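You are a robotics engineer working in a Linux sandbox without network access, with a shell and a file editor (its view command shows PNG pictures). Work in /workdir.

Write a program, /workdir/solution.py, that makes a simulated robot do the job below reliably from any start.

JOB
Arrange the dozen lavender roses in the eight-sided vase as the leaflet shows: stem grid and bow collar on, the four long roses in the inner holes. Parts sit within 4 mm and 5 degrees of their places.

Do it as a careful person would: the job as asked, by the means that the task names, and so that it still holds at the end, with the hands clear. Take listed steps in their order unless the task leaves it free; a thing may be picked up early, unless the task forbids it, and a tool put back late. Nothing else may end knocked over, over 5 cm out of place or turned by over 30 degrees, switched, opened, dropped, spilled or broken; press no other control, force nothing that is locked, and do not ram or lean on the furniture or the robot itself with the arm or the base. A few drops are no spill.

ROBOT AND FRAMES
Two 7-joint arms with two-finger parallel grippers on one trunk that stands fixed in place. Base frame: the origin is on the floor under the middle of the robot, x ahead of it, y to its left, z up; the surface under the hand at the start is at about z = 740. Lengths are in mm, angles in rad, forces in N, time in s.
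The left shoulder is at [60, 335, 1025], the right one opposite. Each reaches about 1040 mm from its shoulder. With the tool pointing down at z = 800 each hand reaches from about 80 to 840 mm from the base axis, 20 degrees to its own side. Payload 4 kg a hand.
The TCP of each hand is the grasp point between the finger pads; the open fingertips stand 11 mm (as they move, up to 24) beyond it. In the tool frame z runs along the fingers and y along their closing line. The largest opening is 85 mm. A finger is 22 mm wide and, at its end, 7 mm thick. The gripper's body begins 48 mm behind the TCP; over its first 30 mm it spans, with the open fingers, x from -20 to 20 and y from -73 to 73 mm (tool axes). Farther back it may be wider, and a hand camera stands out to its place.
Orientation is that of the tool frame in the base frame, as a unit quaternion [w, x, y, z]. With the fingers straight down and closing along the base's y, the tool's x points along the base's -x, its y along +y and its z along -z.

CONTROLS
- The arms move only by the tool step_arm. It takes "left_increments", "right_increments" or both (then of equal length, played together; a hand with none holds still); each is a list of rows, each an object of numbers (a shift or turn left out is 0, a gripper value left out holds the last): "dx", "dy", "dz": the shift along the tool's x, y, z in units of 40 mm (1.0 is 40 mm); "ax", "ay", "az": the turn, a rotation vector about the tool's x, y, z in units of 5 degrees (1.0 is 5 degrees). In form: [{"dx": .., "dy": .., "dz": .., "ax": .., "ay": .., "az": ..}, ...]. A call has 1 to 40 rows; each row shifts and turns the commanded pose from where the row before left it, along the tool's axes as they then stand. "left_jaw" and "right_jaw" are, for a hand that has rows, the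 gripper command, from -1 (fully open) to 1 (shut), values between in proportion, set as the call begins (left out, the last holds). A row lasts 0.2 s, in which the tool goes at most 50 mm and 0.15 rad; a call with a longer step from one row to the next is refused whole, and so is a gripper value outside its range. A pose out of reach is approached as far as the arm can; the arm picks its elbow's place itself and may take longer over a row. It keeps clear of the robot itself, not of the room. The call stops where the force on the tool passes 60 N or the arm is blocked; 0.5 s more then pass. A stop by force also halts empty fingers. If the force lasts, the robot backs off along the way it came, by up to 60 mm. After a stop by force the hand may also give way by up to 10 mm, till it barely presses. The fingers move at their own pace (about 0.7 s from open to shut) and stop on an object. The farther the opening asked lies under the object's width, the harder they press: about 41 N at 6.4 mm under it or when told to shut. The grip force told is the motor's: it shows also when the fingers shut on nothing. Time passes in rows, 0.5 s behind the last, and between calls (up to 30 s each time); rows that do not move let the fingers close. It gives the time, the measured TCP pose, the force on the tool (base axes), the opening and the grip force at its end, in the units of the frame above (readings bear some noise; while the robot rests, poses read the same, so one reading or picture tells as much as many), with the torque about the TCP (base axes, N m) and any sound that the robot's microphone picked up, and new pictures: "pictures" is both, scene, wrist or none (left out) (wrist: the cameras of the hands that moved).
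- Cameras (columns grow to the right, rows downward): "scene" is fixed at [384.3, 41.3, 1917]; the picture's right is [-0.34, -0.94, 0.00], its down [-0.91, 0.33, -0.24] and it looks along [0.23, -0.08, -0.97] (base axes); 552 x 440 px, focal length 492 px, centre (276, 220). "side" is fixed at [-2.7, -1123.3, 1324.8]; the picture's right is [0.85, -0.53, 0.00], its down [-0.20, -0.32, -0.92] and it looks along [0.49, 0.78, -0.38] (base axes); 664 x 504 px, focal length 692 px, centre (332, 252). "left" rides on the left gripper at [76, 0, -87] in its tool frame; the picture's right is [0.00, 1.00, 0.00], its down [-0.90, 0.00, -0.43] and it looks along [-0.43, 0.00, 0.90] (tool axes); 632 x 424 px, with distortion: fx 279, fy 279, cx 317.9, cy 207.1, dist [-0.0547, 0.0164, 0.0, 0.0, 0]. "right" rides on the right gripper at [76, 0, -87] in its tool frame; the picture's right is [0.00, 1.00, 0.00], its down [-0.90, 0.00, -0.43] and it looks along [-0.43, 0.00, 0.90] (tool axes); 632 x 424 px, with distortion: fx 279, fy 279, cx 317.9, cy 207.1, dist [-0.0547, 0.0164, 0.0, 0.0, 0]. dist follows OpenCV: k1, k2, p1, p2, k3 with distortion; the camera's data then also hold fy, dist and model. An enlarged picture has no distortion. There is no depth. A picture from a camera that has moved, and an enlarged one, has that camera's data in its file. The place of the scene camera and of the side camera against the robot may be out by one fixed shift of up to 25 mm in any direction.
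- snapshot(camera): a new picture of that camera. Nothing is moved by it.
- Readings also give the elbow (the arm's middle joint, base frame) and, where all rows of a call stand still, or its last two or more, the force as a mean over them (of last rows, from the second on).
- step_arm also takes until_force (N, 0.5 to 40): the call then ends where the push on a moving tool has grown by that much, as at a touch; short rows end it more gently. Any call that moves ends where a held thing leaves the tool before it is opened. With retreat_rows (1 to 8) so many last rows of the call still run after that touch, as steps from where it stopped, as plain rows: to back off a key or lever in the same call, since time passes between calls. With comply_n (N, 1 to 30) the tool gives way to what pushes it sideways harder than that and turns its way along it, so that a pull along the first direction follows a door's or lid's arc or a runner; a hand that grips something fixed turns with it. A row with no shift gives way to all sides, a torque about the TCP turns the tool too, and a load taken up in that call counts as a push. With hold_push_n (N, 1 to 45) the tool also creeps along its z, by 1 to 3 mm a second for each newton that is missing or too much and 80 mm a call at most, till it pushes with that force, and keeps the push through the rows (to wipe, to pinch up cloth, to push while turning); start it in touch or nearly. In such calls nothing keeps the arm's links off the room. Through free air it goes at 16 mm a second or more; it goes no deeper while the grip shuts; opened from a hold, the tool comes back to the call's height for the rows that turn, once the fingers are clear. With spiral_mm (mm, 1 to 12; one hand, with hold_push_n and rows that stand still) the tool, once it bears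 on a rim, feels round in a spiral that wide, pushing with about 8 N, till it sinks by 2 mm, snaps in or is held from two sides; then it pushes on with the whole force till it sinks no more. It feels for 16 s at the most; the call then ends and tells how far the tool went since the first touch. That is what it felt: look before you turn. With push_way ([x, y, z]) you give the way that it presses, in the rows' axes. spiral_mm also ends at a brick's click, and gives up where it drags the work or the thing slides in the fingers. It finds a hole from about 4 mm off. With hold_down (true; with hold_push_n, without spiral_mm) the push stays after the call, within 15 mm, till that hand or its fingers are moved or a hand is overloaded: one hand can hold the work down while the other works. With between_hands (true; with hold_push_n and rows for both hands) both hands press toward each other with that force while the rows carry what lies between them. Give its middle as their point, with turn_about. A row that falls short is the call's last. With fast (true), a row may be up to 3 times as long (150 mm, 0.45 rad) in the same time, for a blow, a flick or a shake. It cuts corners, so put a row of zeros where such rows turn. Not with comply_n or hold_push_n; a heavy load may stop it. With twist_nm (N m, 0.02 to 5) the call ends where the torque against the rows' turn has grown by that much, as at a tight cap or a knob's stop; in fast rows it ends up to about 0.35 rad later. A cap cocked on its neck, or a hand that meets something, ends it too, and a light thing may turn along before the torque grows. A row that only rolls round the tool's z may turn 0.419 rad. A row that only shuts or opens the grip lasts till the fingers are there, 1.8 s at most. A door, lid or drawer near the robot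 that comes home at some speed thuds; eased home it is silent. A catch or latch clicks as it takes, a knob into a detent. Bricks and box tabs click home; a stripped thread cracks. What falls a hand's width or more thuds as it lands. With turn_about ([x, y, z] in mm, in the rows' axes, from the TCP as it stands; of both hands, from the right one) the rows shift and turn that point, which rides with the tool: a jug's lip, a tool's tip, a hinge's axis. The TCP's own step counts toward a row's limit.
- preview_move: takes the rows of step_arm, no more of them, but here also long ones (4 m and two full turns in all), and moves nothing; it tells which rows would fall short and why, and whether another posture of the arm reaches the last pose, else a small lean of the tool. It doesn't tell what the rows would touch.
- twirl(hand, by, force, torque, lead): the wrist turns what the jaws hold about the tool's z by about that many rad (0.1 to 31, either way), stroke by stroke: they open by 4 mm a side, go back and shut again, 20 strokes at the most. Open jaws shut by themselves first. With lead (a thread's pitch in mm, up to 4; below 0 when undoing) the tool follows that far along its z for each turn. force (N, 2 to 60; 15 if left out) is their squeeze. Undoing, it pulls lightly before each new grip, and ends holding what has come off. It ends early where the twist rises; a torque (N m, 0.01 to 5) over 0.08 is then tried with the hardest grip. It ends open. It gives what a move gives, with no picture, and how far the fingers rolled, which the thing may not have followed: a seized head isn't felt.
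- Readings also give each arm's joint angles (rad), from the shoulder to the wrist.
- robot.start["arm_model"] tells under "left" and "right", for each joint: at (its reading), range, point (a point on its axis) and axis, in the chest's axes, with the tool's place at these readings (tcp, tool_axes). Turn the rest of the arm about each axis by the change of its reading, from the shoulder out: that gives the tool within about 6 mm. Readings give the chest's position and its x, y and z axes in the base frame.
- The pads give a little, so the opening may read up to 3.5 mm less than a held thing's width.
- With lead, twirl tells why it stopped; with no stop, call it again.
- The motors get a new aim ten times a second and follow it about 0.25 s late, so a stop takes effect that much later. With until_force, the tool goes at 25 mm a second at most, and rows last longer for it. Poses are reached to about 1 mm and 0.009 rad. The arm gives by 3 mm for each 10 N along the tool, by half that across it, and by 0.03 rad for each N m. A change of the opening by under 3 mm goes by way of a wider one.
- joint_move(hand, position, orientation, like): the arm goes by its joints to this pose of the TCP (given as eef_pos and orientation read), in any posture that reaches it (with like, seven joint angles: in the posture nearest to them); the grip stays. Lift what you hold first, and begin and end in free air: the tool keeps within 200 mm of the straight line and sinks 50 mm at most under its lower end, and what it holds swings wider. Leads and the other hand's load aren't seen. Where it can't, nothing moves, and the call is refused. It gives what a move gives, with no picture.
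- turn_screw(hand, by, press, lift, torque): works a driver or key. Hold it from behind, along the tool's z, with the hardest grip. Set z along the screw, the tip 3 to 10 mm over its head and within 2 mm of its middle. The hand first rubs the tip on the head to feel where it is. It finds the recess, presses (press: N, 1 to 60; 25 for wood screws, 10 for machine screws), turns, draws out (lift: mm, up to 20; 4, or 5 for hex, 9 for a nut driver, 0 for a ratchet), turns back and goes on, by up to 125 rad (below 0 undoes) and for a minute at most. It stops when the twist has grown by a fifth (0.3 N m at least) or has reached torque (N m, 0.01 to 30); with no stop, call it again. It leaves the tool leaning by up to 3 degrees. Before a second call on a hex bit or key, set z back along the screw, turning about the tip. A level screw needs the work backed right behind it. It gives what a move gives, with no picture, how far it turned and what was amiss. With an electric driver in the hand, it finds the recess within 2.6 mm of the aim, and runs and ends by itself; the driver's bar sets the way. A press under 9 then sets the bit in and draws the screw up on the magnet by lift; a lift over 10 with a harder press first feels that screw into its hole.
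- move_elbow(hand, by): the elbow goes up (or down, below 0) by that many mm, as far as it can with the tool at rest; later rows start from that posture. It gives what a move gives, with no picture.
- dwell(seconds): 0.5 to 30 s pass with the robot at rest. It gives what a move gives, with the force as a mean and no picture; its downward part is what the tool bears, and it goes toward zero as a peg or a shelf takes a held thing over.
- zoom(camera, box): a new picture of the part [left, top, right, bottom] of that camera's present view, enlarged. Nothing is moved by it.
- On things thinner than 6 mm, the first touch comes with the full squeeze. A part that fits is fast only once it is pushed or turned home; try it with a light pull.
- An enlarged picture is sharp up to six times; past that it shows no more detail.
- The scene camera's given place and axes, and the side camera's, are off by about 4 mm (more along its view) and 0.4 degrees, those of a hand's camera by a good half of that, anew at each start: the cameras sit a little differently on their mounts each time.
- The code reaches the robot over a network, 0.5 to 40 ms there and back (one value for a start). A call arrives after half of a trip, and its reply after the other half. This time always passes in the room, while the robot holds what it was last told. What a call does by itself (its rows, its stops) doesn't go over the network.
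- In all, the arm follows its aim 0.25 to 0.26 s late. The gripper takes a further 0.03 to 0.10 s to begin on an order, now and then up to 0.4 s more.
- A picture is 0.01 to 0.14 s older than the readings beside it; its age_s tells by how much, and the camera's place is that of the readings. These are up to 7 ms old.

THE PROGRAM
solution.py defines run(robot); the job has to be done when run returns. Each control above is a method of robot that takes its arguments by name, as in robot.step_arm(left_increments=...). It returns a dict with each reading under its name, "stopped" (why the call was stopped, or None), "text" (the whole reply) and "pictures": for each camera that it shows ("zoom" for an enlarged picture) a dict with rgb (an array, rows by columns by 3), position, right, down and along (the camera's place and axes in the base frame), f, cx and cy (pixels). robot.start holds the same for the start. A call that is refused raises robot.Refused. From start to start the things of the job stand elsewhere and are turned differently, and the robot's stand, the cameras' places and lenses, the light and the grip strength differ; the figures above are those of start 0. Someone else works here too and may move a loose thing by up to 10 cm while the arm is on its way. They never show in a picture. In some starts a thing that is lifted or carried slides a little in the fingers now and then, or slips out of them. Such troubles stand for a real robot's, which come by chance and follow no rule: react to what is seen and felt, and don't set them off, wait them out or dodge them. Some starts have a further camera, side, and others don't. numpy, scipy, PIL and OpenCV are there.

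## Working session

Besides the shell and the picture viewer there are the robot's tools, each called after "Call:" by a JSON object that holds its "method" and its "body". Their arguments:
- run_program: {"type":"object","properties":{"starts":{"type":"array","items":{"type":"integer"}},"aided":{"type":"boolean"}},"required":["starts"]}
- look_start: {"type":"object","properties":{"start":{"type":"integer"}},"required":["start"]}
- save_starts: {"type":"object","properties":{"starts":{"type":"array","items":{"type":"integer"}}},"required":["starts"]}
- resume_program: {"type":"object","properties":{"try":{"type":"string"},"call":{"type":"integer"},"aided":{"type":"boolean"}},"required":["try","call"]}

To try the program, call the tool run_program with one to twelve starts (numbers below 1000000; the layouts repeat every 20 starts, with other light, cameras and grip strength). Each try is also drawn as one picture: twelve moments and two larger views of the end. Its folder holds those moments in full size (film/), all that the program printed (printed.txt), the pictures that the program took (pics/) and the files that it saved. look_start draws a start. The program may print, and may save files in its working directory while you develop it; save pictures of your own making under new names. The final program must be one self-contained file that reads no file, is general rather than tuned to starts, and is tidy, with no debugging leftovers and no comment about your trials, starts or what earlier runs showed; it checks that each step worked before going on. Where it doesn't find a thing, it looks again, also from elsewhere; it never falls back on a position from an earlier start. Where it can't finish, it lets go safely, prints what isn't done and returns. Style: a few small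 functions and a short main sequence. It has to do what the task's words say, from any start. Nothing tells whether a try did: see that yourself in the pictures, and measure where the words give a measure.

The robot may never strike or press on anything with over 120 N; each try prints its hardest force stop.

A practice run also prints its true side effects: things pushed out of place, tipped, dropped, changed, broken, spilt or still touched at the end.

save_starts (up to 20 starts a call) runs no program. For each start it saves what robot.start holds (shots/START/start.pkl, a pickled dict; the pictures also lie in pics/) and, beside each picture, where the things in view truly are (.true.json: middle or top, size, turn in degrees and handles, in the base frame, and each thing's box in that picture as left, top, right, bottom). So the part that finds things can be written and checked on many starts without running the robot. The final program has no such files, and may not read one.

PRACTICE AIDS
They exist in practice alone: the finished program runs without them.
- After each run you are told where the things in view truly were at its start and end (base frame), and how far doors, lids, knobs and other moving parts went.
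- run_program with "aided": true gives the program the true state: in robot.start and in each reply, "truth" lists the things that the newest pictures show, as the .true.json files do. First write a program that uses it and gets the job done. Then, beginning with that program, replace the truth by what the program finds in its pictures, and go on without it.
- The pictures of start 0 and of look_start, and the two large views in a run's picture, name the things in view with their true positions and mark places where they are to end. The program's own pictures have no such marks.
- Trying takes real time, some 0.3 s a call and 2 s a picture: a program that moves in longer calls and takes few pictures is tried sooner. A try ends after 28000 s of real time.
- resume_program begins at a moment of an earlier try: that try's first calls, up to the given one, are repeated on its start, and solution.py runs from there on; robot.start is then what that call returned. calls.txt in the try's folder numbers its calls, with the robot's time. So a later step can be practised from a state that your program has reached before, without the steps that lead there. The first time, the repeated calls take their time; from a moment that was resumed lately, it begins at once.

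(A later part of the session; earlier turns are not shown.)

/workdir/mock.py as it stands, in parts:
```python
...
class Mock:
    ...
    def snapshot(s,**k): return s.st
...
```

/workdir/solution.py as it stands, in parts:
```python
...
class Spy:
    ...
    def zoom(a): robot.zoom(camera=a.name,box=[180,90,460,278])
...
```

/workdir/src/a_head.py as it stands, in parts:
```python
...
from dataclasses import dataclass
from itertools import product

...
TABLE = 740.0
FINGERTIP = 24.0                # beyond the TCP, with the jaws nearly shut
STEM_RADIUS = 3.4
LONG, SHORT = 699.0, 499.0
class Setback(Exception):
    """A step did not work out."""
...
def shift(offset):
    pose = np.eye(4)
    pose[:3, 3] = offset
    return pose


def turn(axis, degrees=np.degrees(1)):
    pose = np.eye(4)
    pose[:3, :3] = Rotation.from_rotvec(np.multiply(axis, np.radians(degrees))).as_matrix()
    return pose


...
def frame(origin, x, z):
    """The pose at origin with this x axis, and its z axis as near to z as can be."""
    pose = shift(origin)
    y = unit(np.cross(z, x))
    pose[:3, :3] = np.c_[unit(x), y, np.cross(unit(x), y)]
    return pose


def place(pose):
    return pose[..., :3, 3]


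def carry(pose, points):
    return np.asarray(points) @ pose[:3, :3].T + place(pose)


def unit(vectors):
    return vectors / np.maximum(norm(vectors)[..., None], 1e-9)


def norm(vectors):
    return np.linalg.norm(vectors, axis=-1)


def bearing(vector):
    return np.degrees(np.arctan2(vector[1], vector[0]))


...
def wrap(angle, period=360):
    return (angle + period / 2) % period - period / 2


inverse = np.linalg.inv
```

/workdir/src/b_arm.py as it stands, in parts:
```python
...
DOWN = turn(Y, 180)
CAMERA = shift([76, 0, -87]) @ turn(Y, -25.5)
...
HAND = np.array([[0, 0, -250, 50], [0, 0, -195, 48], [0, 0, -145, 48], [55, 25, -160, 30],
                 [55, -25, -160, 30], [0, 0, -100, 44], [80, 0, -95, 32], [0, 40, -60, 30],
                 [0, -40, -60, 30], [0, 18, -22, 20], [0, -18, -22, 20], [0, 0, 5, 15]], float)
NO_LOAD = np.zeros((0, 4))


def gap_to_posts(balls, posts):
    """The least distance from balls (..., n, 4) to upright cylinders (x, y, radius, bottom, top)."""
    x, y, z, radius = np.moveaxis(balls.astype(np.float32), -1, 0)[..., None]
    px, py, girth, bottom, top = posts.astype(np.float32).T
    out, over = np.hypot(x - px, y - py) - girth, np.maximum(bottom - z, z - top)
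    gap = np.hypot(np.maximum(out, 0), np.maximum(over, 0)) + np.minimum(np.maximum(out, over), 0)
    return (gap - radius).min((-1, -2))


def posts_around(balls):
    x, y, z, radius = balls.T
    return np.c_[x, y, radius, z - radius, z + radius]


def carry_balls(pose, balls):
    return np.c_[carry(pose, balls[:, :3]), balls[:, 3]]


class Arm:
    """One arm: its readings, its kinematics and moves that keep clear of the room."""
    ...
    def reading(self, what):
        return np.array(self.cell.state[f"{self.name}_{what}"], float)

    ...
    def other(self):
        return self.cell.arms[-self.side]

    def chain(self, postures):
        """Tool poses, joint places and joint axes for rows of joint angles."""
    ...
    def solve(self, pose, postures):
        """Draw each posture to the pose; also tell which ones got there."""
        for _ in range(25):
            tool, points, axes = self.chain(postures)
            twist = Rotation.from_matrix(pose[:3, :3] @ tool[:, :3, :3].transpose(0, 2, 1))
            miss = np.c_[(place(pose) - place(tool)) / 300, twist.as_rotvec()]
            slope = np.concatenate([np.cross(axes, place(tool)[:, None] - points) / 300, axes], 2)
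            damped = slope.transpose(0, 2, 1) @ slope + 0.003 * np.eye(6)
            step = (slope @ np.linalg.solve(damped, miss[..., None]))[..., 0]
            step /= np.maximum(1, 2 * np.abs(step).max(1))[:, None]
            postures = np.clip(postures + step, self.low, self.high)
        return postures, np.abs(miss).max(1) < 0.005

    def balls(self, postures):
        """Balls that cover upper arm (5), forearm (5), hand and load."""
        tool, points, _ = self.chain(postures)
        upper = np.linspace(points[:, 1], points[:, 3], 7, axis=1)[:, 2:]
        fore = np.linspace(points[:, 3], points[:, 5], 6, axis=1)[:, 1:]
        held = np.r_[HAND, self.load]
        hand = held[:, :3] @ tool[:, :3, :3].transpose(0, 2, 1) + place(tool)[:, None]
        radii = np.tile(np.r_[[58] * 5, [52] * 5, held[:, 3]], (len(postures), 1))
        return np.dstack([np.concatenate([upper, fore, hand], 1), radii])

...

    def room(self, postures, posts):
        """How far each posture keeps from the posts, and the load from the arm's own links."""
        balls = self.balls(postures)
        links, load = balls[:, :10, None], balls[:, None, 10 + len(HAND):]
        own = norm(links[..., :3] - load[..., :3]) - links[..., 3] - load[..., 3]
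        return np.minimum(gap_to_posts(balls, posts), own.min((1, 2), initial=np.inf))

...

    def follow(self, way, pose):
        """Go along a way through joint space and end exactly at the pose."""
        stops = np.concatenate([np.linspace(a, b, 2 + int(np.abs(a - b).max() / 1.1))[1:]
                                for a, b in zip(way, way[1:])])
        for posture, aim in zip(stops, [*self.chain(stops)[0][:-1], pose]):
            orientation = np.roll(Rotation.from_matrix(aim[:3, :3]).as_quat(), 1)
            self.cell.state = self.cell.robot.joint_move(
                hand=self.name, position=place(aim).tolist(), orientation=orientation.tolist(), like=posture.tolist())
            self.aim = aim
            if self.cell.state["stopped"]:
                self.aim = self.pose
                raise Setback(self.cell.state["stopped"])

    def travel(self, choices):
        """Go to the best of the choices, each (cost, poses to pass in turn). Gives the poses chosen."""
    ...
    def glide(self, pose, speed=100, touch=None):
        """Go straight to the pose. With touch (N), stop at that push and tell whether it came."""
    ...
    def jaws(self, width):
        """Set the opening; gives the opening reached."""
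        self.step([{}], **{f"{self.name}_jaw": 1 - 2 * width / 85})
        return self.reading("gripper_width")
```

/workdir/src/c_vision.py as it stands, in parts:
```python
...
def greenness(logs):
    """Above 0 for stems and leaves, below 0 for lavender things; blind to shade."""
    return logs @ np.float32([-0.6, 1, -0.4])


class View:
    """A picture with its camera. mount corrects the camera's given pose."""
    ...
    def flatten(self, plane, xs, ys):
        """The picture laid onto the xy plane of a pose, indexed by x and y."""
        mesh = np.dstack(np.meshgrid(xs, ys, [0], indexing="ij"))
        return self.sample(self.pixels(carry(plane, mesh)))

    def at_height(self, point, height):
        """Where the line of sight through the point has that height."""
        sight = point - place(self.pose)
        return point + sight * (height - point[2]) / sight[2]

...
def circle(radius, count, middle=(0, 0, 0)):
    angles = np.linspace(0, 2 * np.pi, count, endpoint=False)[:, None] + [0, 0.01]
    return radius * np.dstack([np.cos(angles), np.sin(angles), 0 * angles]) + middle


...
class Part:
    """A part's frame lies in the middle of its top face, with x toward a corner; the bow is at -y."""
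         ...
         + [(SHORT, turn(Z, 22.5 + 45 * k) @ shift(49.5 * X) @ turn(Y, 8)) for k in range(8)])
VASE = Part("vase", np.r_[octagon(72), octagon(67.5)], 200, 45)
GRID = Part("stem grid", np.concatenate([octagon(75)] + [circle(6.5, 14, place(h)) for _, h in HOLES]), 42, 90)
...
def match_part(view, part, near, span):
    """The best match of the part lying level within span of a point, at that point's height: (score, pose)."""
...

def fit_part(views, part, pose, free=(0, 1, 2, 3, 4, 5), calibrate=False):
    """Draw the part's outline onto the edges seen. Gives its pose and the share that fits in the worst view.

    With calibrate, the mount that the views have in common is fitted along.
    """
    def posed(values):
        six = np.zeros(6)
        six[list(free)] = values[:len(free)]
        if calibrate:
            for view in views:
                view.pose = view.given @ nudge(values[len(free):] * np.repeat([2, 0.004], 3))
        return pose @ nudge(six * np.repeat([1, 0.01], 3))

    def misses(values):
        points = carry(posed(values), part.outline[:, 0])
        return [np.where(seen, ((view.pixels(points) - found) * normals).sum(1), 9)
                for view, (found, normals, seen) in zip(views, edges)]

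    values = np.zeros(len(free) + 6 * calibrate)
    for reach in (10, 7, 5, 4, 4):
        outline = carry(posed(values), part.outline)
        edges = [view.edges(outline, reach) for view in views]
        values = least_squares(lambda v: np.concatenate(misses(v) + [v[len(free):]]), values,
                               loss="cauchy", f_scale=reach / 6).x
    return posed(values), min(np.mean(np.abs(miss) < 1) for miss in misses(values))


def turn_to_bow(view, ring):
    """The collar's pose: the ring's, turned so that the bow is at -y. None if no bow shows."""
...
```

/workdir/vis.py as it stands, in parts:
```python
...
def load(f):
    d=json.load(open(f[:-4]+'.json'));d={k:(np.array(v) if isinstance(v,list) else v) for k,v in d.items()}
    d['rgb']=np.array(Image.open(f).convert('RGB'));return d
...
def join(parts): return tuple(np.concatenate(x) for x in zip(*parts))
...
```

```bash
cd /workdir; sed -i 's/octagon(72), octagon(67.5)/octagon(73.7), octagon(68.7)/' src/c_vision.py
cat > src/d_roses.py <<'E'
# ---------------------------------------------------------------- roses

BLOOM_RADIUS = 25.0


@dataclass
class Rose:
    """A rose's frame lies at its cut end, with x toward the bloom."""
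    length: float
    pose: np.ndarray

    def balls(self, start=0):
        stem = [[x, 0, 0, 8] for x in np.arange(start, self.length - 150, 30)]
        leaves_and_bloom = [[self.length - BLOOM_RADIUS - 38 * i, 0, 0, 26] for i in range(4)]
        return carry_balls(self.pose, np.array(stem + leaves_and_bloom))


def find_roses(view, middle):
    """The roses that lie on the table: each is a bloom with leaves and a thin green line leading away."""
    cell, steps = 2.0, np.arange(-800, 800, 2.0)
    level = np.array([middle[0], middle[1], TABLE + 13])
    flat = view.flatten(shift(level), steps, steps)
    green = np.nan_to_num(greenness(flat) - np.nanmedian(greenness(flat)[250:550, 200:600]))
    ridge = cv2.morphologyEx(green, cv2.MORPH_TOPHAT, cv2.getStructuringElement(cv2.MORPH_ELLIPSE, (9, 9)))
    bare = (np.abs(green) < 0.06) & (flat.mean(2) > -0.7)
    evidence = np.float32(np.clip(np.minimum(ridge, green) / 0.15, 0, 1.3) - bare)
    inside = cv2.distanceTransform(np.uint8(green < -0.12), cv2.DIST_L2, 5) * cell
    inside = cv2.GaussianBlur(inside, (0, 0), 2)
    blooms = np.argwhere((inside > 12) & (inside == cv2.dilate(inside, np.ones((21, 21)))))

    headings = np.repeat(circle(1, 900)[:, 0, :2], 7, 0)
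    asides = headings[:, ::-1] * [1, -1] * np.tile(np.arange(-9, 10, 3), 900)[:, None]
    along = np.arange(40, LONG - 30, 5)
    leafy, stem, further = along < 150, (along > 170) & (along < SHORT - 35), along > SHORT - 10
    roses = []
    for bloom in blooms:
        lines = np.float32(bloom + (asides[:, None] + along[:, None] * headings[:, None]) / cell)[..., ::-1]
        votes, greens = (cv2.remap(layer, lines, None, cv2.INTER_LINEAR) for layer in (evidence, green))
        scores = votes[:, stem].mean(1) * ((greens[:, leafy] > 0.1).mean(1) > 0.7)
        best = (scores + 0.3 * (scores > 0.3) * np.maximum(votes[:, further].mean(1), 0)).argmax()
        goes_on = votes[best, further].mean()
        if scores[best] > 0.45 and abs(goes_on) > 0.2:
            length = LONG if goes_on > 0 else SHORT
            top = level + np.r_[steps[bloom] + asides[best], 0]
            end = view.at_height(top + (length - BLOOM_RADIUS) * np.r_[headings[best], 0], TABLE + STEM_RADIUS)
            top = view.at_height(top, TABLE + BLOOM_RADIUS)
            roses.append(Rose(length, frame(top, top - end, Z) @ shift((BLOOM_RADIUS - length) * X)))
    return roses


def trace_stem(view, plane, grip, swing):
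    """Find a stem that lies about the x axis of a plane, with its cut end near the origin.

    It passes within 15 mm of the axis at x = grip and may be turned by swing degrees.
    Gives the plane moved onto the stem, or None.
    """
    xs, ys = np.arange(-120.0, grip, 2), np.arange(-240, 240.1, 0.5)
    strip = cv2.blur(view.flatten(plane, xs, ys), (1, 3))
    facing = abs(unit(carry(inverse(plane), place(view.pose))[1:])[1])
    beside = int(round((STEM_RADIUS + 2) / facing / 0.5))
    flanks = [np.roll(strip, way * beside, 1) for way in (1, -1)]
    contrast = np.minimum(*[norm(strip - flank) for flank in flanks])
    evidence = np.float32(np.tanh(contrast / 0.5) * np.clip(greenness(strip) / 0.15, 0, 1))

    offsets, slopes = np.array(list(product(np.arange(-15, 15.1), np.tan(np.radians(np.arange(-swing, swing, 0.2)))))).T
    lines = offsets[:, None] + slopes[:, None] * (xs - grip)
    votes = evidence[np.arange(len(xs)), np.clip(np.rint((lines - ys[0]) / 0.5).astype(int), 0, len(ys) - 1)]
    best = np.nansum(votes[:, xs > 0], 1).argmax()
    typical = np.nanmedian(np.r_[votes[best, xs > 60], 0])
    if typical < 0.3:
        return None
    end = xs[np.nancumsum(votes[best] - 0.4 * typical).argmin()]
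    rough = plane @ shift([end, offsets[best] + slopes[best] * (end - grip), 0]) @ turn(np.arctan(slopes[best]) * Z)
    sides = [[[x, y, 0], [x + 1, y, 0]] for x in np.arange(5, grip - end - 40, 3)
             for y in (STEM_RADIUS / facing, -STEM_RADIUS / facing)]
    pose, share = fit_part([view], Part("stem", np.array(sides), 0, 0), rough, free=(1, 5), reaches=(3, 2, 2))
    return pose if share > 0.3 else None


E
python3 - <<'E'
s=open('/workdir/src/c_vision.py').read()
s=s.replace("free=(0, 1, 2, 3, 4, 5), calibrate=False):","free=(0, 1, 2, 3, 4, 5), reaches=(10, 7, 5, 4, 4), calibrate=False):").replace("for reach in (10, 7, 5, 4, 4):","for reach in reaches:")
open('/workdir/src/c_vision.py','w').write(s)
E
cat > t3.py <<'E'
import pickle,json,glob,time,sys
exec(''.join(open(f'src/{n}.py').read() for n in('a_head','b_arm','c_vision','d_roses')))
np.set_printoptions(precision=1,suppress=True,linewidth=170)
E=[]
for s in range(20):
    st=pickle.load(open(f'shots/{s}/start.pkl','rb'));th={tuple(t['centre']):t for f in glob.glob(f'shots/{s}/pics/*.true.json') for t in json.load(open(f))['things'] if 'lavender' in t['name']}
    o=f'{s:2}'
    for cam in ('scene','left','right'):
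        rs=find_roses(View(st['pictures'][cam]),[550,40]);bad=[]
        for r in rs:
            c=carry(r.pose,r.length/2*X);t=th[min(th,key=lambda k:norm(c-k))];e=c-t['centre']
            if abs(t['size'][2]-r.length)>5 or norm(e)>(45 if cam=='scene' else 15) or abs(wrap(bearing(r.pose[:3,0])-t['yaw']))>2: bad.append((r.length,c,e))
            elif cam!='scene':E.append(np.r_[r.length,e,wrap(bearing(r.pose[:3,0])-t['yaw'])])
        o+=f' {cam} {len(rs)} {bad or ""}'
    print(o)
E=np.array(E)
for L in(SHORT,LONG): print(E[E[:,0]==L].mean(0),E[E[:,0]==L].std(0))
E
time python3 t3.py
```

```text
 0 scene 4  left 4  right 6 [(499.0, array([ 590. , -335.6,  754.5]), array([16. ,  2.4,  0.5])), (499.0, array([ 589.9, -245.5,  754.5]), array([15.9,  2.5,  0.5])), (499.0, array([ 589.9, -126.6,  754.5]), array([15.9,  1.4,  0.5])), (499.0, array([ 591.9, -186.1,  754.5]), array([17.9,  1.9,  0.5]))]
 1 scene 11  left 0  right 2 
 2 scene 7  left 0  right 0 
 3 scene 5  left 0  right 2 
 4 scene 7  left 6 [(499.0, array([ 591.5, -242.7,  754.5]), array([17.5, -4.7,  0.5])), (499.0, array([590.9, 206.7, 754.5]), array([16.9, -1.3,  0.5])), (499.0, array([590.9, 265.6, 754.5]), array([16.9, -2.4,  0.5])), (499.0, array([590.9, 327.4, 754.5]), array([16.9, -0.6,  0.5])), (499.0, array([590.9, 416.8, 754.5]), array([16.9, -1.2,  0.5]))] right 5 [(499.0, array([ 593.3, -235.7,  754.5]), array([19.3,  2.3,  0.5])), (499.0, array([ 593.3, -146.7,  754.5]), array([19.3,  1.3,  0.5])), (499.0, array([595.3, -25.7, 754.5]), array([21.3,  2.3,  0.5]))]
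 5 scene 3  left 0  right 0 
 6 scene 7  left 2  right 2 
 7 scene 8  left 3 [(499.0, array([489.9, 415. , 754.9]), array([15.9, 47. ,  0.9]))] right 0 
 8 scene 3  left 0  right 0 
 9 scene 8  left 3 [(499.0, array([ 540.3, -204.1,  754.5]), array([16.3, -6.1,  0.5]))] right 2 
10 scene 4  left 2 [(499.0, array([541.5, 363.7, 755. ]), array([17.5, 45.7,  1. ]))] right 0 
11 scene 12  left 3  right 4 
12 scene 3  left 0  right 0 
13 scene 9  left 2  right 2 [(499.0, array([489.2, 279.3, 754.6]), array([15.2,  1.3,  0.6]))]
14 scene 6  left 0  right 0 
15 scene 2  left 0  right 2 
16 scene 6  left 2  right 3 
17 scene 3  left 1  right 4 [(499.0, array([541.7, 315.8, 754.5]), array([17.7, -2.2,  0.5]))]
18 scene 9  left 2  right 2 
19 scene 6  left 2  right 0 
[499.    9.9   0.7   0.5  -0.2] [0.  3.8 2.1 0.  0.5]
[699.   -3.1   0.8   0.8  -0. ] [0.  3.1 3.  0.  0.3]
real	0m22.591s
user	0m23.426s
sys	0m2.124s
```

```bash
cd /workdir; python3 - <<'E'
s=open('src/d_roses.py').read()
s=s.replace("""    green = np.nan_to_num(greenness(flat) - np.nanmedian(greenness(flat)[250:550, 200:600]))
""","""    flat -= np.nanmedian(flat[250:550, 200:600], axis=(0, 1))
    green = np.nan_to_num(greenness(flat))
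""").replace("bare = (np.abs(green) < 0.06) & (flat.mean(2) > -0.7)","bare = (np.ptp(flat, axis=2) < 0.2) & (np.abs(green) < 0.06) & (flat.mean(2) > -0.7)")
open('src/d_roses.py','w').write(s)
s=open('src/b_arm.py').read()
s=s.replace('''def gap_to_posts(balls, posts):
    """The least distance from balls (..., n, 4) to upright cylinders (x, y, radius, bottom, top)."""''','''def gaps_to_posts(balls, posts):
    """The least distance from balls (..., n, 4) to each upright cylinder (x, y, radius, bottom, top)."""''').replace("return (gap - radius).min((-1, -2))","return (gap - radius).min(-2)")
a=s.index("    def room(self");b=s.index("    def follow(")
s=s[:a]+'''    def gaps(self, postures, posts):
        """How far each posture keeps from each post and, lastly, the load from the arm's own links."""
        balls = self.balls(postures)
        links, load = balls[:, :LINKS, None], balls[:, None, LINKS + len(HAND):]
        own = norm(links[..., :3] - load[..., :3]) - links[..., 3] - load[..., 3]
        return np.c_[gaps_to_posts(balls[:, 2:], posts), own.min((1, 2), initial=999)]

    def postures_for(self, poses, posts):
        """Postures at the first pose that lead on through the others, with their costs."""
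        now = self.reading("joint angles")
        seeds = np.r_[[now], np.clip(self.random.normal(EASY, 1, (100, 7)), self.low, self.high)]
        first, good = self.solve(poses[0], seeds)
        first = last = first[good & (first[:, 1] > 0) & (first[:, 5] > 0)]
        if not len(first):
            return []
        cost = 0.3 * norm(first - now) + 0.4 * norm(first - EASY)
        for pose in poses:
            postures, good = self.solve(pose, last)
            if pose is poses[0]:
                room = self.gaps(postures, posts).min(1)
            else:       # from here on, fingers and load are meant to meet the work
                room = gaps_to_posts(self.balls(postures)[:, 2:LINKS + len(HAND) - 3], posts).min(1)
            slack = np.minimum(postures - self.low, self.high - postures).min(1)
            slack = np.minimum(slack, postures[:, 5])
            cost += np.maximum(0, 50 - room) / 25 + 6 * np.maximum(0, 0.25 - slack)
            cost[~good | (room < 8) | (np.abs(postures - last).max(1) > 1.0)] = np.inf
            last = postures
        return [(cost[i], first[i]) for i in np.argsort(cost)[:3] if np.isfinite(cost[i])]

    def detours(self, ends, stops):
        """Ways between two postures over some stops near the straight line of the tool, shortest first."""
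        start, goal = self.chain(ends)[0]
        twist = Rotation.from_matrix((inverse(start) @ goal)[:3, :3]).as_rotvec()
        ways = np.tile(np.linspace(*ends, stops + 2), (300, 1, 1))
        spread = self.random.uniform(0.1, 1, (len(ways), 1))
        for stop in range(1, stops + 1):
            share = stop / (stops + 1)
            midway = shift(share * (place(goal) - place(start))) @ start @ turn(share * twist)
            offsets = spread * self.random.normal([0, 0, 120, 0, 0, 0], [130] * 3 + [0.5] * 3, (len(ways), 6))
            ways[:, stop] += spread * self.random.normal(0, 0.5, (len(ways), 7))
            poses = np.array([shift(offset[:3]) @ midway @ turn(offset[3:]) for offset in offsets[:200]])
            ways[:200, stop] = self.solve(poses, ways[:200, stop])[0]
        ways = np.clip(ways, self.low, self.high)
        fine = np.concatenate([np.linspace(ways[:, i], ways[:, i + 1], 5) for i in range(stops + 1)])
        balls = self.balls(fine.reshape(-1, 7)).reshape(*fine.shape[:2], -1, 4)
        return ways[np.argsort(norm(np.diff(balls, axis=0)).max(2).sum(0))]

    def route(self, goal, posts):
        """A short clear way through joint space to the goal, or None."""
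        ends = np.array([self.reading("joint angles"), goal])
        gaps_at_ends = self.gaps(ends, posts)

        def clear(a, b, step):
            postures = np.linspace(a, b, 2 + int(np.abs(a - b).max() / step))
            allowed = gaps_at_ends - 4 + 60 * np.abs(postures[:, None] - ends).max(2)[..., None]
            return (self.gaps(postures, posts) > np.minimum(allowed.min(1), 35)).all()

        for stops in (0, 1, 2):
            for way in self.detours(ends, stops) if stops else [ends]:
                if all(clear(a, b, step) for step in (0.3, 0.03) for a, b in zip(way, way[1:])):
                    return way
        return None

'''+s[b:]
s=s.replace("pose[:3, :3] @ tool[:, :3, :3]","pose[..., :3, :3] @ tool[:, :3, :3]")
s=s.replace('''upper arm (5), forearm (5), hand''','upper arm, forearm, hand').replace("7, axis=1)[:, 2:]","7, axis=1)").replace("[58] * 5","[58] * 7")
s=s.replace("NO_LOAD = np.zeros((0, 4))\n","NO_LOAD = np.zeros((0, 4))\nLINKS = 12                      # so many balls cover upper arm and forearm\nEASY = np.array([-0.6, 0.8, -1.0, 1.5, 0, 1.2, 1.4])     # elbow up and out, wrist mid-range\n")
open('src/b_arm.py','w').write(s)
E
cat > src/e_job.py <<'E'
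# ---------------------------------------------------------------- the work cell

# Upright cylinders (x, y, radius, bottom, top) to keep out of. The room's are given from the vase.
TRUNK = [[60, 330, 55, 0, 980], [60, -330, 55, 0, 980], [-20, 0, 45, 0, 2500]]
ROOM = np.array([[9520, 0, 9000, 0, 2500]]                                            # wall and sill
                + [[470, y, 110, 0, 1030] for y in range(-140, 200, 80)]              # leaflet
                + [[x, 660, 110, 0, 1030] for x in range(-230, 130, 80)], float)      # neighbouring leaflet


class Cell:
    """The robot, and what is known of the arrangement so far."""

    def __init__(self, robot):
        self.robot, self.state = robot, robot.start
        self.arms = {1: Arm(self, "left"), -1: Arm(self, "right")}
        self.mounts = {name: np.eye(4) for name in ("left", "right", "scene")}
        between_hands = (place(self.arms[1].pose) + place(self.arms[-1].pose)) / 2
        between_hands[2] = TABLE + VASE.height
        self.vase = max((match_part(View(robot.start["pictures"][name]), VASE, between_hands, 350)
                         for name in ("left", "right")), key=lambda entry: entry[0])[1]
        self.middle = np.r_[place(self.vase)[:2], TABLE]
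        self.grid = self.collar = None
        self.planted = []
        self.watching = None

    def posts(self):
        vase = [*place(self.vase)[:2], 84, 0, TABLE + 235]
        roses = [Rose(HOLES[i][0], self.grid @ HOLES[i][1] @ frame(-DEPTH * Z, Z, X)) for i in self.planted]
        return np.vstack([vase, TRUNK, ROOM + np.r_[self.middle[:2], 0, 0, 0]]
                         + [posts_around(rose.balls(DEPTH + 20)) for rose in roses])

    def view(self, camera, zoom=None):
        """A new picture; with zoom, of just that share of the middle."""
        if zoom:
            middle = np.array(self.robot.start["pictures"][camera]["rgb"].shape[1::-1]) / 2
            box = np.r_[middle * (1 - zoom), middle * (1 + zoom)].astype(int).tolist()
            return View(self.robot.zoom(camera=camera, box=box)["pictures"]["zoom"], self.mounts[camera])
        return View(self.robot.snapshot(camera=camera)["pictures"][camera], self.mounts[camera])


def aim_camera(arm, target, heading, tilt, distance):
    """Point the hand's camera at the target, about along that heading and that far tilted from straight down."""
    arm.travel([(abs(swing) / 25 + abs(tip) / 8 + abs(back) / 40,
                 [shift(target) @ turn(Z, heading + swing) @ turn(Y, -tilt - tip) @ DOWN
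                  @ shift(-(distance + back) * Z) @ inverse(CAMERA)])
                for swing, tip, back in product((0, 20, -20, 45, -45), (0, 8, -8, 20), (0, 50, -50))])


def park(arm):
    """Take the hand out of the other one's way."""
    spot = arm.cell.middle + [-60, arm.side * 440, 370]
    if norm(place(arm.pose) - spot) > 100:
        arm.travel([(abs(yaw) / 90 + ahead / 80, [shift(spot + ahead * X) @ turn(Z, arm.side * (yaw - 90)) @ DOWN])
                    for yaw, ahead in product((0, 40, -40), (0, 80))])


def measure_part(arm, part, rough, free=(0, 1, 2, 3, 4, 5)):
    """Look closely at a part that is about at this pose. Gives its pose, or None if it is not there."""
    aim_camera(arm, place(rough), -50 * arm.side, 20, 260)
    view = arm.cell.view(arm.name, 0.6)
    pose, share = fit_part([view], part, match_part(view, part, place(rough), 60)[1], free)
    if share < 0.5:
        return None
    return turn_to_bow(view, pose) if part is COLLAR else pose


def overviews(arm, spots):
    """Pictures from above these spots of the table, given from its middle."""
    for x, y in spots:
        try:
            aim_camera(arm, arm.cell.middle + [x, y * arm.side, 0], -50 * arm.side, 25, 480)
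        except Setback:
            continue
        yield arm.cell.view(arm.name)


def seek_part(arm, part):
    """Search the table for a part and measure it."""
    cell = arm.cell
    for view in chain([cell.view("scene")], overviews(arm, [(0, -50), (250, 0), (50, 250), (50, -300)])):
        score, rough = match_part(view, part, cell.middle + part.height * Z, 450)
        pose = measure_part(arm, part, rough, (0, 1, 5) if part is VASE else range(6)) if score > 0.3 else None
        if pose is not None:
            return pose
    raise Setback(f"the {part.name} is not to be found")


def calibrate(arm):
    """Find how the hand's camera sits on its mount, from three views of the grid."""
    cell = arm.cell
    park(arm.other)
    grid, views = seek_part(arm, GRID), []
    for heading, tilt, distance in ((0, 12, 280), (45, 45, 200), (110, 25, 240)):
        aim_camera(arm, place(grid), -heading * arm.side, tilt, distance)
        views.append(cell.view(arm.name, 0.5))
    if fit_part(views, GRID, grid, reaches=(14, 10, 7, 5, 4, 4), calibrate=True)[1] < 0.6:
        raise Setback("the views of the grid disagree")
    cell.mounts[arm.name] = inverse(views[0].given) @ views[0].pose


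# ---------------------------------------------------------------- grid and collar

def above(pose, height):
    return shift(height * Z) @ pose


def take(arm, grasp, opening, width):
    """Come down on a grasp, shut the jaws on something about that wide and lift it off the table."""
    arm.jaws(opening)
    arm.glide(above(grasp, 40))
    blocked = arm.glide(grasp, 25, touch=5) and place(arm.pose)[2] > place(grasp)[2] + 4
    if blocked or abs(arm.jaws(0) - width) > 3:
        arm.jaws(opening)
        arm.glide(above(grasp, 110))
        raise Setback("the grasp missed")
    gripping = arm.pose
    arm.glide(above(grasp, 30), 40)
    arm.glide(above(grasp, 130))
    return gripping


def part_in_hand(arm, part, expected):
    """The pose of a held part in the tool frame, as the hand's own camera sees it."""
    if arm.reading("gripper_width") < 4:
        raise Setback(f"the {part.name} slipped out")
    pose, share = fit_part([arm.cell.view(arm.name)], part, arm.pose @ expected, reaches=(30, 20, 14, 10, 7, 5, 4))
    if share < 0.2:
        raise Setback(f"the {part.name} sits badly in the fingers")
    return inverse(arm.pose) @ pose


def ring_balls(pose, radius, depth):
    return carry_balls(pose, np.c_[circle(radius - depth / 2, 12, (0, 0, -depth / 2))[:, 0], [0.7 * depth] * 12])


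def nearest_turn(pose, period, axis, heading):
    """The pose turned by whole periods so that one of its axes comes nearest to a heading."""
    return pose @ turn(Z, period * round(wrap(heading - bearing(pose[:3, :3] @ axis)) / period))


def apart(pose, other):
    """Distance and angle between two poses."""
    return norm(place(pose) - place(other)), np.degrees(Rotation.from_matrix((inverse(pose) @ other)[:3, :3]).magnitude())


def fit_grid(cell):
    arm = cell.arms[1]
    park(arm.other)
    cell.vase = seek_part(arm, VASE)
    grid = seek_part(arm, GRID)
    grasps = [grid @ shift((FINGERTIP + 3) * Z) @ turn(Z, yaw) @ DOWN for yaw in range(0, 360, 15)]
    grasp = arm.travel([(0, [above(g, 110), g]) for g in grasps])[1]
    held = inverse(take(arm, grasp, 45, 17)) @ grid
    arm.load = ring_balls(held, 75, GRID.height)
    seat = nearest_turn(above(cell.vase, 6), 45, X, bearing(grid[:3, 0]))
    arm.travel([(0, [above(seat, height) @ inverse(held) for height in (110, 50)])])
    held = part_in_hand(arm, GRID, held)
    arm.glide(above(seat, 45) @ inverse(held))
    arm.glide(above(seat, -4) @ inverse(held), 20, touch=7)
    arm.jaws(45)
    arm.glide(above(arm.aim, 80))
    cell.grid = measure_part(arm, GRID, seat)


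def fit_collar(cell):
    arm = cell.arms[1]
    collar = seek_part(arm, COLLAR)
    grasps = [collar @ turn(Z, angle) @ shift([0, 74, FINGERTIP - 15]) @ turn(Z, flip) @ DOWN
              for angle, flip in product((82.5, 97.5, -82.5, -97.5), (0, 180))]
    grasp = arm.travel([(0, [above(g, 110), g]) for g in grasps])[1]
    held = inverse(take(arm, grasp, 32, 14.5)) @ collar
    arm.load = ring_balls(held, 85, COLLAR.height)
    seat = nearest_turn(above(cell.grid, 3), 90, -Y, 180)
    arm.travel([(0, [above(seat, height) @ inverse(held) for height in (100, 50)])])
    held = part_in_hand(arm, COLLAR, held)
    arm.glide(above(seat, 40) @ inverse(held))
    arm.glide(above(seat, 8) @ inverse(held), 15, touch=4)
    arm.jaws(26)
    arm.glide(above(arm.aim, 80))
    cell.collar = measure_part(arm, COLLAR, seat)


# ---------------------------------------------------------------- planting roses

DEPTH = 190.0                   # from a hole's mouth to the floor of the vase


def seek_rose(arm, length):
    """The rose of this length that lies nearest to the vase on the arm's side."""
    cell = arm.cell
    aim_camera(arm, cell.middle + [80, 330 * arm.side, 0], 90 * arm.side, 20, 430)
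    roses = [rose for rose in find_roses(cell.view(arm.name), cell.middle) if rose.length == length]
    roses = [rose for rose in roses if (carry(rose.pose, 320 * X) - cell.middle)[1] * arm.side > 0]
    if not roses:
        raise Setback("no rose is to be found")
    return min(roses, key=lambda rose: norm(carry(rose.pose, 320 * X) - cell.middle))


def stem_grasp(rose, along, roll):
    """A grasp from above, that far from the cut end, with the fingertips just clear of the table."""
    point = carry(rose.pose, along * X)
    depth = min(13, point[2] - TABLE - 2.5 - 0.3 * abs(roll))
    return frame(point, rose.pose[:3, 0], -Z) @ turn(X, roll) @ shift((depth - FINGERTIP) * Z)


def pick_rose(arm, rose):
    """Lift the rose by its stem. Gives the rose in the tool frame."""
    best = 350 if rose.length == LONG else 305
    options = list(product((best, best + 15, best - 25, best + 40), (0, 10, -10)))
    grasps = [stem_grasp(rose, *option) for option in options]
    chosen = arm.travel([(abs(along - best) / 40 + abs(roll) / 10, [above(g, 120), g])
                         for (along, roll), g in zip(options, grasps)])[1]
    along, roll = next(option for option, g in zip(options, grasps) if g is chosen)
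    stem = trace_stem(arm.cell.view(arm.name), rose.pose @ shift((along - 120) * X), 220, 4)
    if stem is None:
        raise Setback("the rose has been moved")
    rose = Rose(rose.length, stem @ shift(carry(inverse(stem), place(rose.pose))[0] * X))
    held = inverse(take(arm, stem_grasp(rose, along, roll), 22, 6.3)) @ rose.pose
    return Rose(rose.length, frame(place(held) * [1, 0, 1], held[:3, 0] * [1, 0, 1], -Z))


def inspect_rose(arm, held):
    """Hold the rose upright beside the vase and let the other hand's camera measure it anew."""
    cell = arm.cell
    arm.load = held.balls()
    end = place(cell.grid) + [0, 190 * arm.side, 30]
    arm.travel([(abs(heading - 100) / 20, [frame(end, Z, carry(turn(Z, heading * arm.side), X)) @ inverse(held.pose)])
                for heading in (80, 90, 100, 110)])
    if arm.reading("gripper_width") < 3:
        raise Setback("the rose slipped out")
    view = cell.view(arm.other.name)
    stem = trace_stem(view, arm.pose @ held.pose @ turn(X, 90), norm(place(held.pose)), 25)
    if stem is None:
        raise Setback("the stem does not show")
    return Rose(held.length, inverse(arm.pose) @ stem @ turn(X, -90))


def insert_rose(arm, held, mouth):
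    """Feed the stem down the hole till it stands on the floor of the vase. Tells whether it did."""
    def holding(height, out):
        return frame(carry(mouth, height * Z), mouth[:3, 2], out) @ inverse(held.pose)

    arm.load = held.balls()
    choices = []
    for heading in arm.side * np.arange(55, 140, 7):
        out = carry(turn(Z, heading), X)
        poses = [holding(height, out) for height in np.linspace(35, -DEPTH, 5)]
        choices.append((abs(wrap(heading - bearing(mouth[:3, 0]))) / 40, [shift(130 * out) @ poses[0]] + poses))
    outside, hover = arm.travel(choices)[:2]
    out = unit(place(outside) - place(hover))
    arm.glide(hover)
    mend = np.zeros(3)
    for height in (20, 8):
        arm.glide(shift(mend) @ holding(height, out), 40)
        mend += 0.5 * (carry(mouth, height * Z) - place(arm.pose @ held.pose))
    touched = arm.glide(shift(mend) @ holding(-25, out), 20, touch=4) or arm.glide(holding(-DEPTH - 25, out), 25, touch=5)
    depth = -place(inverse(mouth) @ arm.pose @ held.pose)[2]
    if touched and depth > DEPTH - 15:
        arm.jaws(18)
        arm.load = NO_LOAD
        arm.glide(shift(130 * out) @ arm.aim)
        return True
    arm.glide(hover, 50)
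    arm.glide(outside)
    return False


def plant_rose(cell, hole):
    length, mouth = HOLES[hole]
    arm = cell.arms[side_of(cell, hole)]
    if cell.watching is not arm.other:
        park(arm)
        aim_camera(arm.other, place(cell.grid) + [0, 150 * arm.side, 90], 40 * arm.side, 68, 340)
        arm.other.jaws(85)
        cell.watching = arm.other
    held = pick_rose(arm, seek_rose(arm, length))
    for _ in range(3):
        held = inspect_rose(arm, held)
        if insert_rose(arm, held, cell.grid @ mouth):
            cell.planted.append(hole)
            return
    raise Setback("the stem does not find its hole")


def side_of(cell, hole):
    return 1 if wrap(bearing((cell.grid @ HOLES[hole][1])[:3, 0]) + 5) > 0 else -1


def planting_order(cell):
    """Long roses first; on each side first the holes that the hand must reach past their neighbours."""
    def rank(hole):
        length, mouth = HOLES[hole]
        return -length, side_of(cell, hole) * (-1 if length == LONG else 1), abs((cell.grid @ mouth)[1, 0])
    return sorted(range(len(HOLES)), key=rank)


def run(robot):
    cell = Cell(robot)
    calibrate(cell.arms[-1])
    calibrate(cell.arms[1])
    fit_grid(cell)
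    fit_collar(cell)
    for hole in planting_order(cell):
        plant_rose(cell, hole)
E
sed -i 's/^from itertools import product/from itertools import chain, product/' src/a_head.py
cat > src/z_dev.py <<'E'


# ======================= DEV HOOKS
import time as _time, functools as _ft
np.set_printoptions(precision=1, suppress=True, linewidth=200)
_G = {}
def _fmt(v):
    if isinstance(v, np.ndarray) and v.shape == (4, 4):
        return f"<{place(v)} {np.round(Rotation.from_matrix(v[:3, :3]).as_euler('ZYX', degrees=True), 1)}>"
    if isinstance(v, Rose): return f"Rose{v.length:.0f}{_fmt(v.pose)}"
    if isinstance(v, (Arm, Part)): return v.name
    if isinstance(v, tuple): return '(' + ' '.join(map(_fmt, v)) + ')'
    if isinstance(v, (float, np.floating)): return f"{v:.2f}"
    if isinstance(v, (list, View, Cell, range)) or callable(v): return ''
    return str(v)
def _t(): return f"{_G['cell'].state['time']:.0f}/{_G['spy'].n}" if 'cell' in _G else ''
def _truth():
    new = []
    for t in _G['cell'].state.get('truth') or []:
        k = (t['name'][:5], *t['centre'], t['yaw'], t['tilt'])
        if not any(o[0] == k[0] and max(abs(a - b) for a, b in zip(o[1:4], k[1:4])) < 2.5 for o in _G.setdefault('seen', [])):
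            _G['seen'].append(k); new.append(k)
    if new and _G['spy'].n > 3: print('      TRUE', ' '.join('%s(%d,%d,%d y%d t%d)' % k for k in new))
def _wrap(name, args=True):
    f = globals().get(name)
    if f is None: return
    def g(*a, **k):
        try: r = f(*a, **k)
        except Setback as e:
            print(_t(), name, 'SETBACK', e); _truth(); raise
        print(_t(), name, ' '.join(_fmt(x) for x in a if args or not isinstance(x, (np.ndarray, Rose, tuple))), '->', _fmt(r), flush=True)
        if 'cell' in _G: _truth()
        return r
    globals()[name] = g
for _n in 'match_part fit_part turn_to_bow calibrate take seek_rose pick_rose inspect_rose insert_rose plant_rose fit_grid fit_collar track_top put_back'.split(): _wrap(_n, False)
for _n in 'part_in_hand'.split(): _wrap(_n)
_init = Cell.__init__
def _ci(self, robot): _init(self, robot); _G['cell'] = self; _truth()
Cell.__init__ = _ci
_glide = Arm.glide
def _gl(self, pose, speed=100, touch=None):
    r = _glide(self, pose, speed, touch)
    if touch: print('   ', _t(), 'glide touch', r, place(self.pose), 'left', place(self.pose) - place(pose), 'F', self.reading('wrist_force'), 'w', self.reading('gripper_width'))
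    return r
Arm.glide = _gl
class _Spy:
    def __init__(s, r): s.r, s.start, s.Refused, s.n = r, r.start, r.Refused, 0
    def __getattr__(s, n):
        def f(**k):
            try: o = getattr(s.r, n)(**k)
            except s.Refused as e: print('   REFUSED', n, e); raise
            s.n += 1
            for l in o['text'].split('\n'):
                if l.startswith('heard'): print('   ', o['time'], s.n, n, l)
            if o['stopped'] and 'as was asked' not in o['stopped']: print('    STOP', o['time'], s.n, n, o['stopped'])
            return o
        return f
_run = run
def run(robot):
    _G['spy'] = _Spy(robot); t0 = _time.time()
    try: _run(_G['spy'])
    finally:
        c = _G['cell']
        print('mounts', {k: _fmt(v) for k, v in c.mounts.items()}, 'real', round(_time.time() - t0), 'cpu', round(_time.process_time()))
        if 'side' in robot.start['pictures']: robot.snapshot(camera='side')
        print('END', ' '.join('%s(%d,%d,%d y%d t%d)' % (t['name'][:5], *t['centre'], t['yaw'], t['tilt']) for t in robot.snapshot(camera='scene').get('truth') or []))
        print('.' * 2400)
E
cat > build.sh <<'E'
#!/bin/bash
cd /workdir; cat src/[a-y]_*.py > solution.py; [ "$1" = dev ] && cat src/z_dev.py >> solution.py; python3 -c "import solution"
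E
chmod +x build.sh; ./build.sh dev
```

```text
(no output)
```

Call:
{"method": "run_program", "body": {"starts": [5], "aided": true}}

```text
start 5: the program crashed; ended at 84 s after 50 calls; force stops 0; side effects: none; picture: runs/009_start5/film.png
truly, at the start (base frame, mm): eight-sided vase middle [450.0, 40.0, 840.0], turned -67.0 degrees; stem grid middle [292.0, 40.0, 774.0], turned -67.0 degrees; bow collar middle [630.0, 40.0, 755.0], turned 90.0 degrees; long lavender rose middle [596.0, 412.0, 754.0], turned 180.0 degrees; long lavender rose middle [596.0, 323.0, 754.0], turned 180.0 degrees; long lavender rose middle [596.0, -243.0, 754.0], turned 180.0 degrees; long lavender rose middle [596.0, -332.0, 754.0], turned 180.0 degrees; short lavender rose middle [474.0, 368.0, 754.0], turned 0.0 degrees; short lavender rose middle [474.0, 278.0, 754.0], turned 0.0 degrees; short lavender rose middle [474.0, 218.0, 754.0], turned 0.0 degrees; short lavender rose middle [474.0, 158.0, 754.0], turned 0.0 degrees; short lavender rose middle [474.0, -78.0, 754.0], turned 0.0 degrees; short lavender rose middle [474.0, -138.0, 754.0], turned 0.0 degrees; short lavender rose middle [474.0, -198.0, 754.0], turned 0.0 degrees; short lavender rose middle [474.0, -288.0, 754.0], turned 0.0 degrees
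truly, at the end (base frame, mm): eight-sided vase middle [450.0, 40.0, 840.0], turned -67.0 degrees; stem grid middle [298.0, 87.0, 774.0], turned -68.0 degrees; bow collar middle [630.0, 40.0, 755.0], turned 90.0 degrees; long lavender rose middle [596.0, 412.0, 754.0], turned 180.0 degrees; long lavender rose middle [596.0, 323.0, 754.0], turned 180.0 degrees; long lavender rose middle [596.0, -243.0, 754.0], turned 180.0 degrees; long lavender rose middle [596.0, -332.0, 754.0], turned 180.0 degrees; short lavender rose middle [474.0, 368.0, 754.0], turned 0.0 degrees; short lavender rose middle [474.0, 278.0, 754.0], turned 0.0 degrees; short lavender rose middle [474.0, 218.0, 754.0], turned 0.0 degrees; short lavender rose middle [474.0, 158.0, 754.0], turned 0.0 degrees; short lavender rose middle [474.0, -78.0, 754.0], turned 0.0 degrees; short lavender rose middle [474.0, -138.0, 754.0], turned 0.0 degrees; short lavender rose middle [474.0, -198.0, 754.0], turned 0.0 degrees; short lavender rose middle [474.0, -288.0, 754.0], turned 0.0 degrees; folded baby t-shirt middle [464.0, -508.0, 775.0], turned -90.0 degrees
.....................................................................................................................................................................................................................................................................................................................................................................................................................................................................................................................................................................................................................................................................................................................................................................................................................................................................................................................................................................................................................................................................................................................................................................................................................................................................................................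...................................................................................................................................................................................................................................................................................................................................................................................................................
Traceback (most recent call last):
  File "solution.py", line 890, in run
    try: _run(_G['spy'])
         ~~~~^^^^^^^^^^^
  File "solution.py", line 826, in run
    fit_grid(cell)
    ~~~~~~~~^^^^^^
  File "solution.py", line 857, in g
    try: r = f(*a, **k)
             ~^^^^^^^^^
  File "solution.py", line 678, in fit_grid
    held = inverse(take(arm, grasp, 45, 17)) @ grid
                   ~~~~^^^^^^^^^^^^^^^^^^^^
  File "solution.py", line 857, in g
    try: r = f(*a, **k)
             ~^^^^^^^^^
  File "solution.py", line 640, in take
    raise Setback("the grasp missed")
<run_path>.Setback: the grasp missed
```

```bash
cd /workdir; grep -v '^\.\.\.' runs/009*/printed.txt | cut -c1-200 | head -90
```

```text
 match_part  vase 350 -> (0.50 <[453.2  36.2 940. ] [24.  0.  0.]>)
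 match_part  vase 350 -> (0.70 <[447.2  38.2 940. ] [24.  0.  0.]>)
11/4 match_part  stem grid 450 -> (0.73 <[291.2  28.2 782. ] [24.  0.  0.]>)
      TRUE ribbo(380,696,853 y-180 t0)
15/7 match_part  stem grid 60 -> (0.64 <[291.2  38.2 782. ] [24.  0.  0.]>)
15/7 fit_part  stem grid  -> (<[291.6  37.6 782.8] [22.6  0.1 -0. ]> 0.96)
27/15 fit_part  stem grid -> (<[291.5  39.8 781.8] [22.6 -0.1 -0. ]> 0.97)
27/15 calibrate right -> None
39/20 match_part  stem grid 450 -> (0.72 <[291.2  28.2 782. ] [24.  0.  0.]>)
      TRUE folde(464,-508,775 y-90 t0)
52/25 match_part  stem grid 60 -> (0.59 <[291.2  38.2 782. ] [24.  0.  0.]>)
52/25 fit_part  stem grid  -> (<[290.7  39.3 787.3] [22.7 -0.1 -0.3]> 0.99)
62/32 fit_part  stem grid -> (<[292.9  41.4 783.9] [22.6  0.1  0. ]> 0.93)
62/32 calibrate left -> None
62/33 match_part  vase 450 -> (0.72 <[451.2  28.2 940. ] [21.  0.  0.]>)
67/36 match_part  vase 60 -> (0.76 <[451.2  40.2 940. ] [24.  0.  0.]>)
67/36 fit_part  vase -> (<[451.4  40.6 940. ] [22.6  0.   0. ]> 0.91)
67/37 match_part  stem grid 450 -> (0.72 <[291.2  28.2 782. ] [24.  0.  0.]>)
72/40 match_part  stem grid 60 -> (0.62 <[293.2  40.2 782. ] [24.  0.  0.]>)
72/40 fit_part  stem grid  -> (<[292.9  41.3 784.2] [22.6 -0.1  0.1]> 0.98)
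    80/45 glide touch False [292.5  41.4 810.8] left [-0.4  0.2 -0.4] F [ 0.7 -0.1  0.3] w 45.2
84/48 take SETBACK the grasp missed
      TRUE stem (298,87,774 y-68 t0)
84/48 fit_grid SETBACK the grasp missed
mounts {'left': '<[ 2.9 -0.   3.1] [ 0.1 -0.   0.3]>', 'right': '<[1.9 1.  1.1] [-0.  -0.2 -0.1]>', 'scene': '<[0. 0. 0.] [0. 0. 0.]>'} real 92 cpu 8
END eight(450,40,840 y-67 t0) stem (298,87,774 y-68 t0) bow c(630,40,755 y90 t0) long (596,412,754 y180 t88) long (596,323,754 y180 t88) long (596,-243,754 y180 t88) long (596,-332,754 y180 t88) short
Traceback (most recent call last):
  File "solution.py", line 890, in run
    try: _run(_G['spy'])
         ~~~~^^^^^^^^^^^
  File "solution.py", line 826, in run
    fit_grid(cell)
    ~~~~~~~~^^^^^^
  File "solution.py", line 857, in g
    try: r = f(*a, **k)
             ~^^^^^^^^^
  File "solution.py", line 678, in fit_grid
    held = inverse(take(arm, grasp, 45, 17)) @ grid
                   ~~~~^^^^^^^^^^^^^^^^^^^^
  File "solution.py", line 857, in g
    try: r = f(*a, **k)
             ~^^^^^^^^^
  File "solution.py", line 640, in take
    raise Setback("the grasp missed")
<run_path>.Setback: the grasp missed
```

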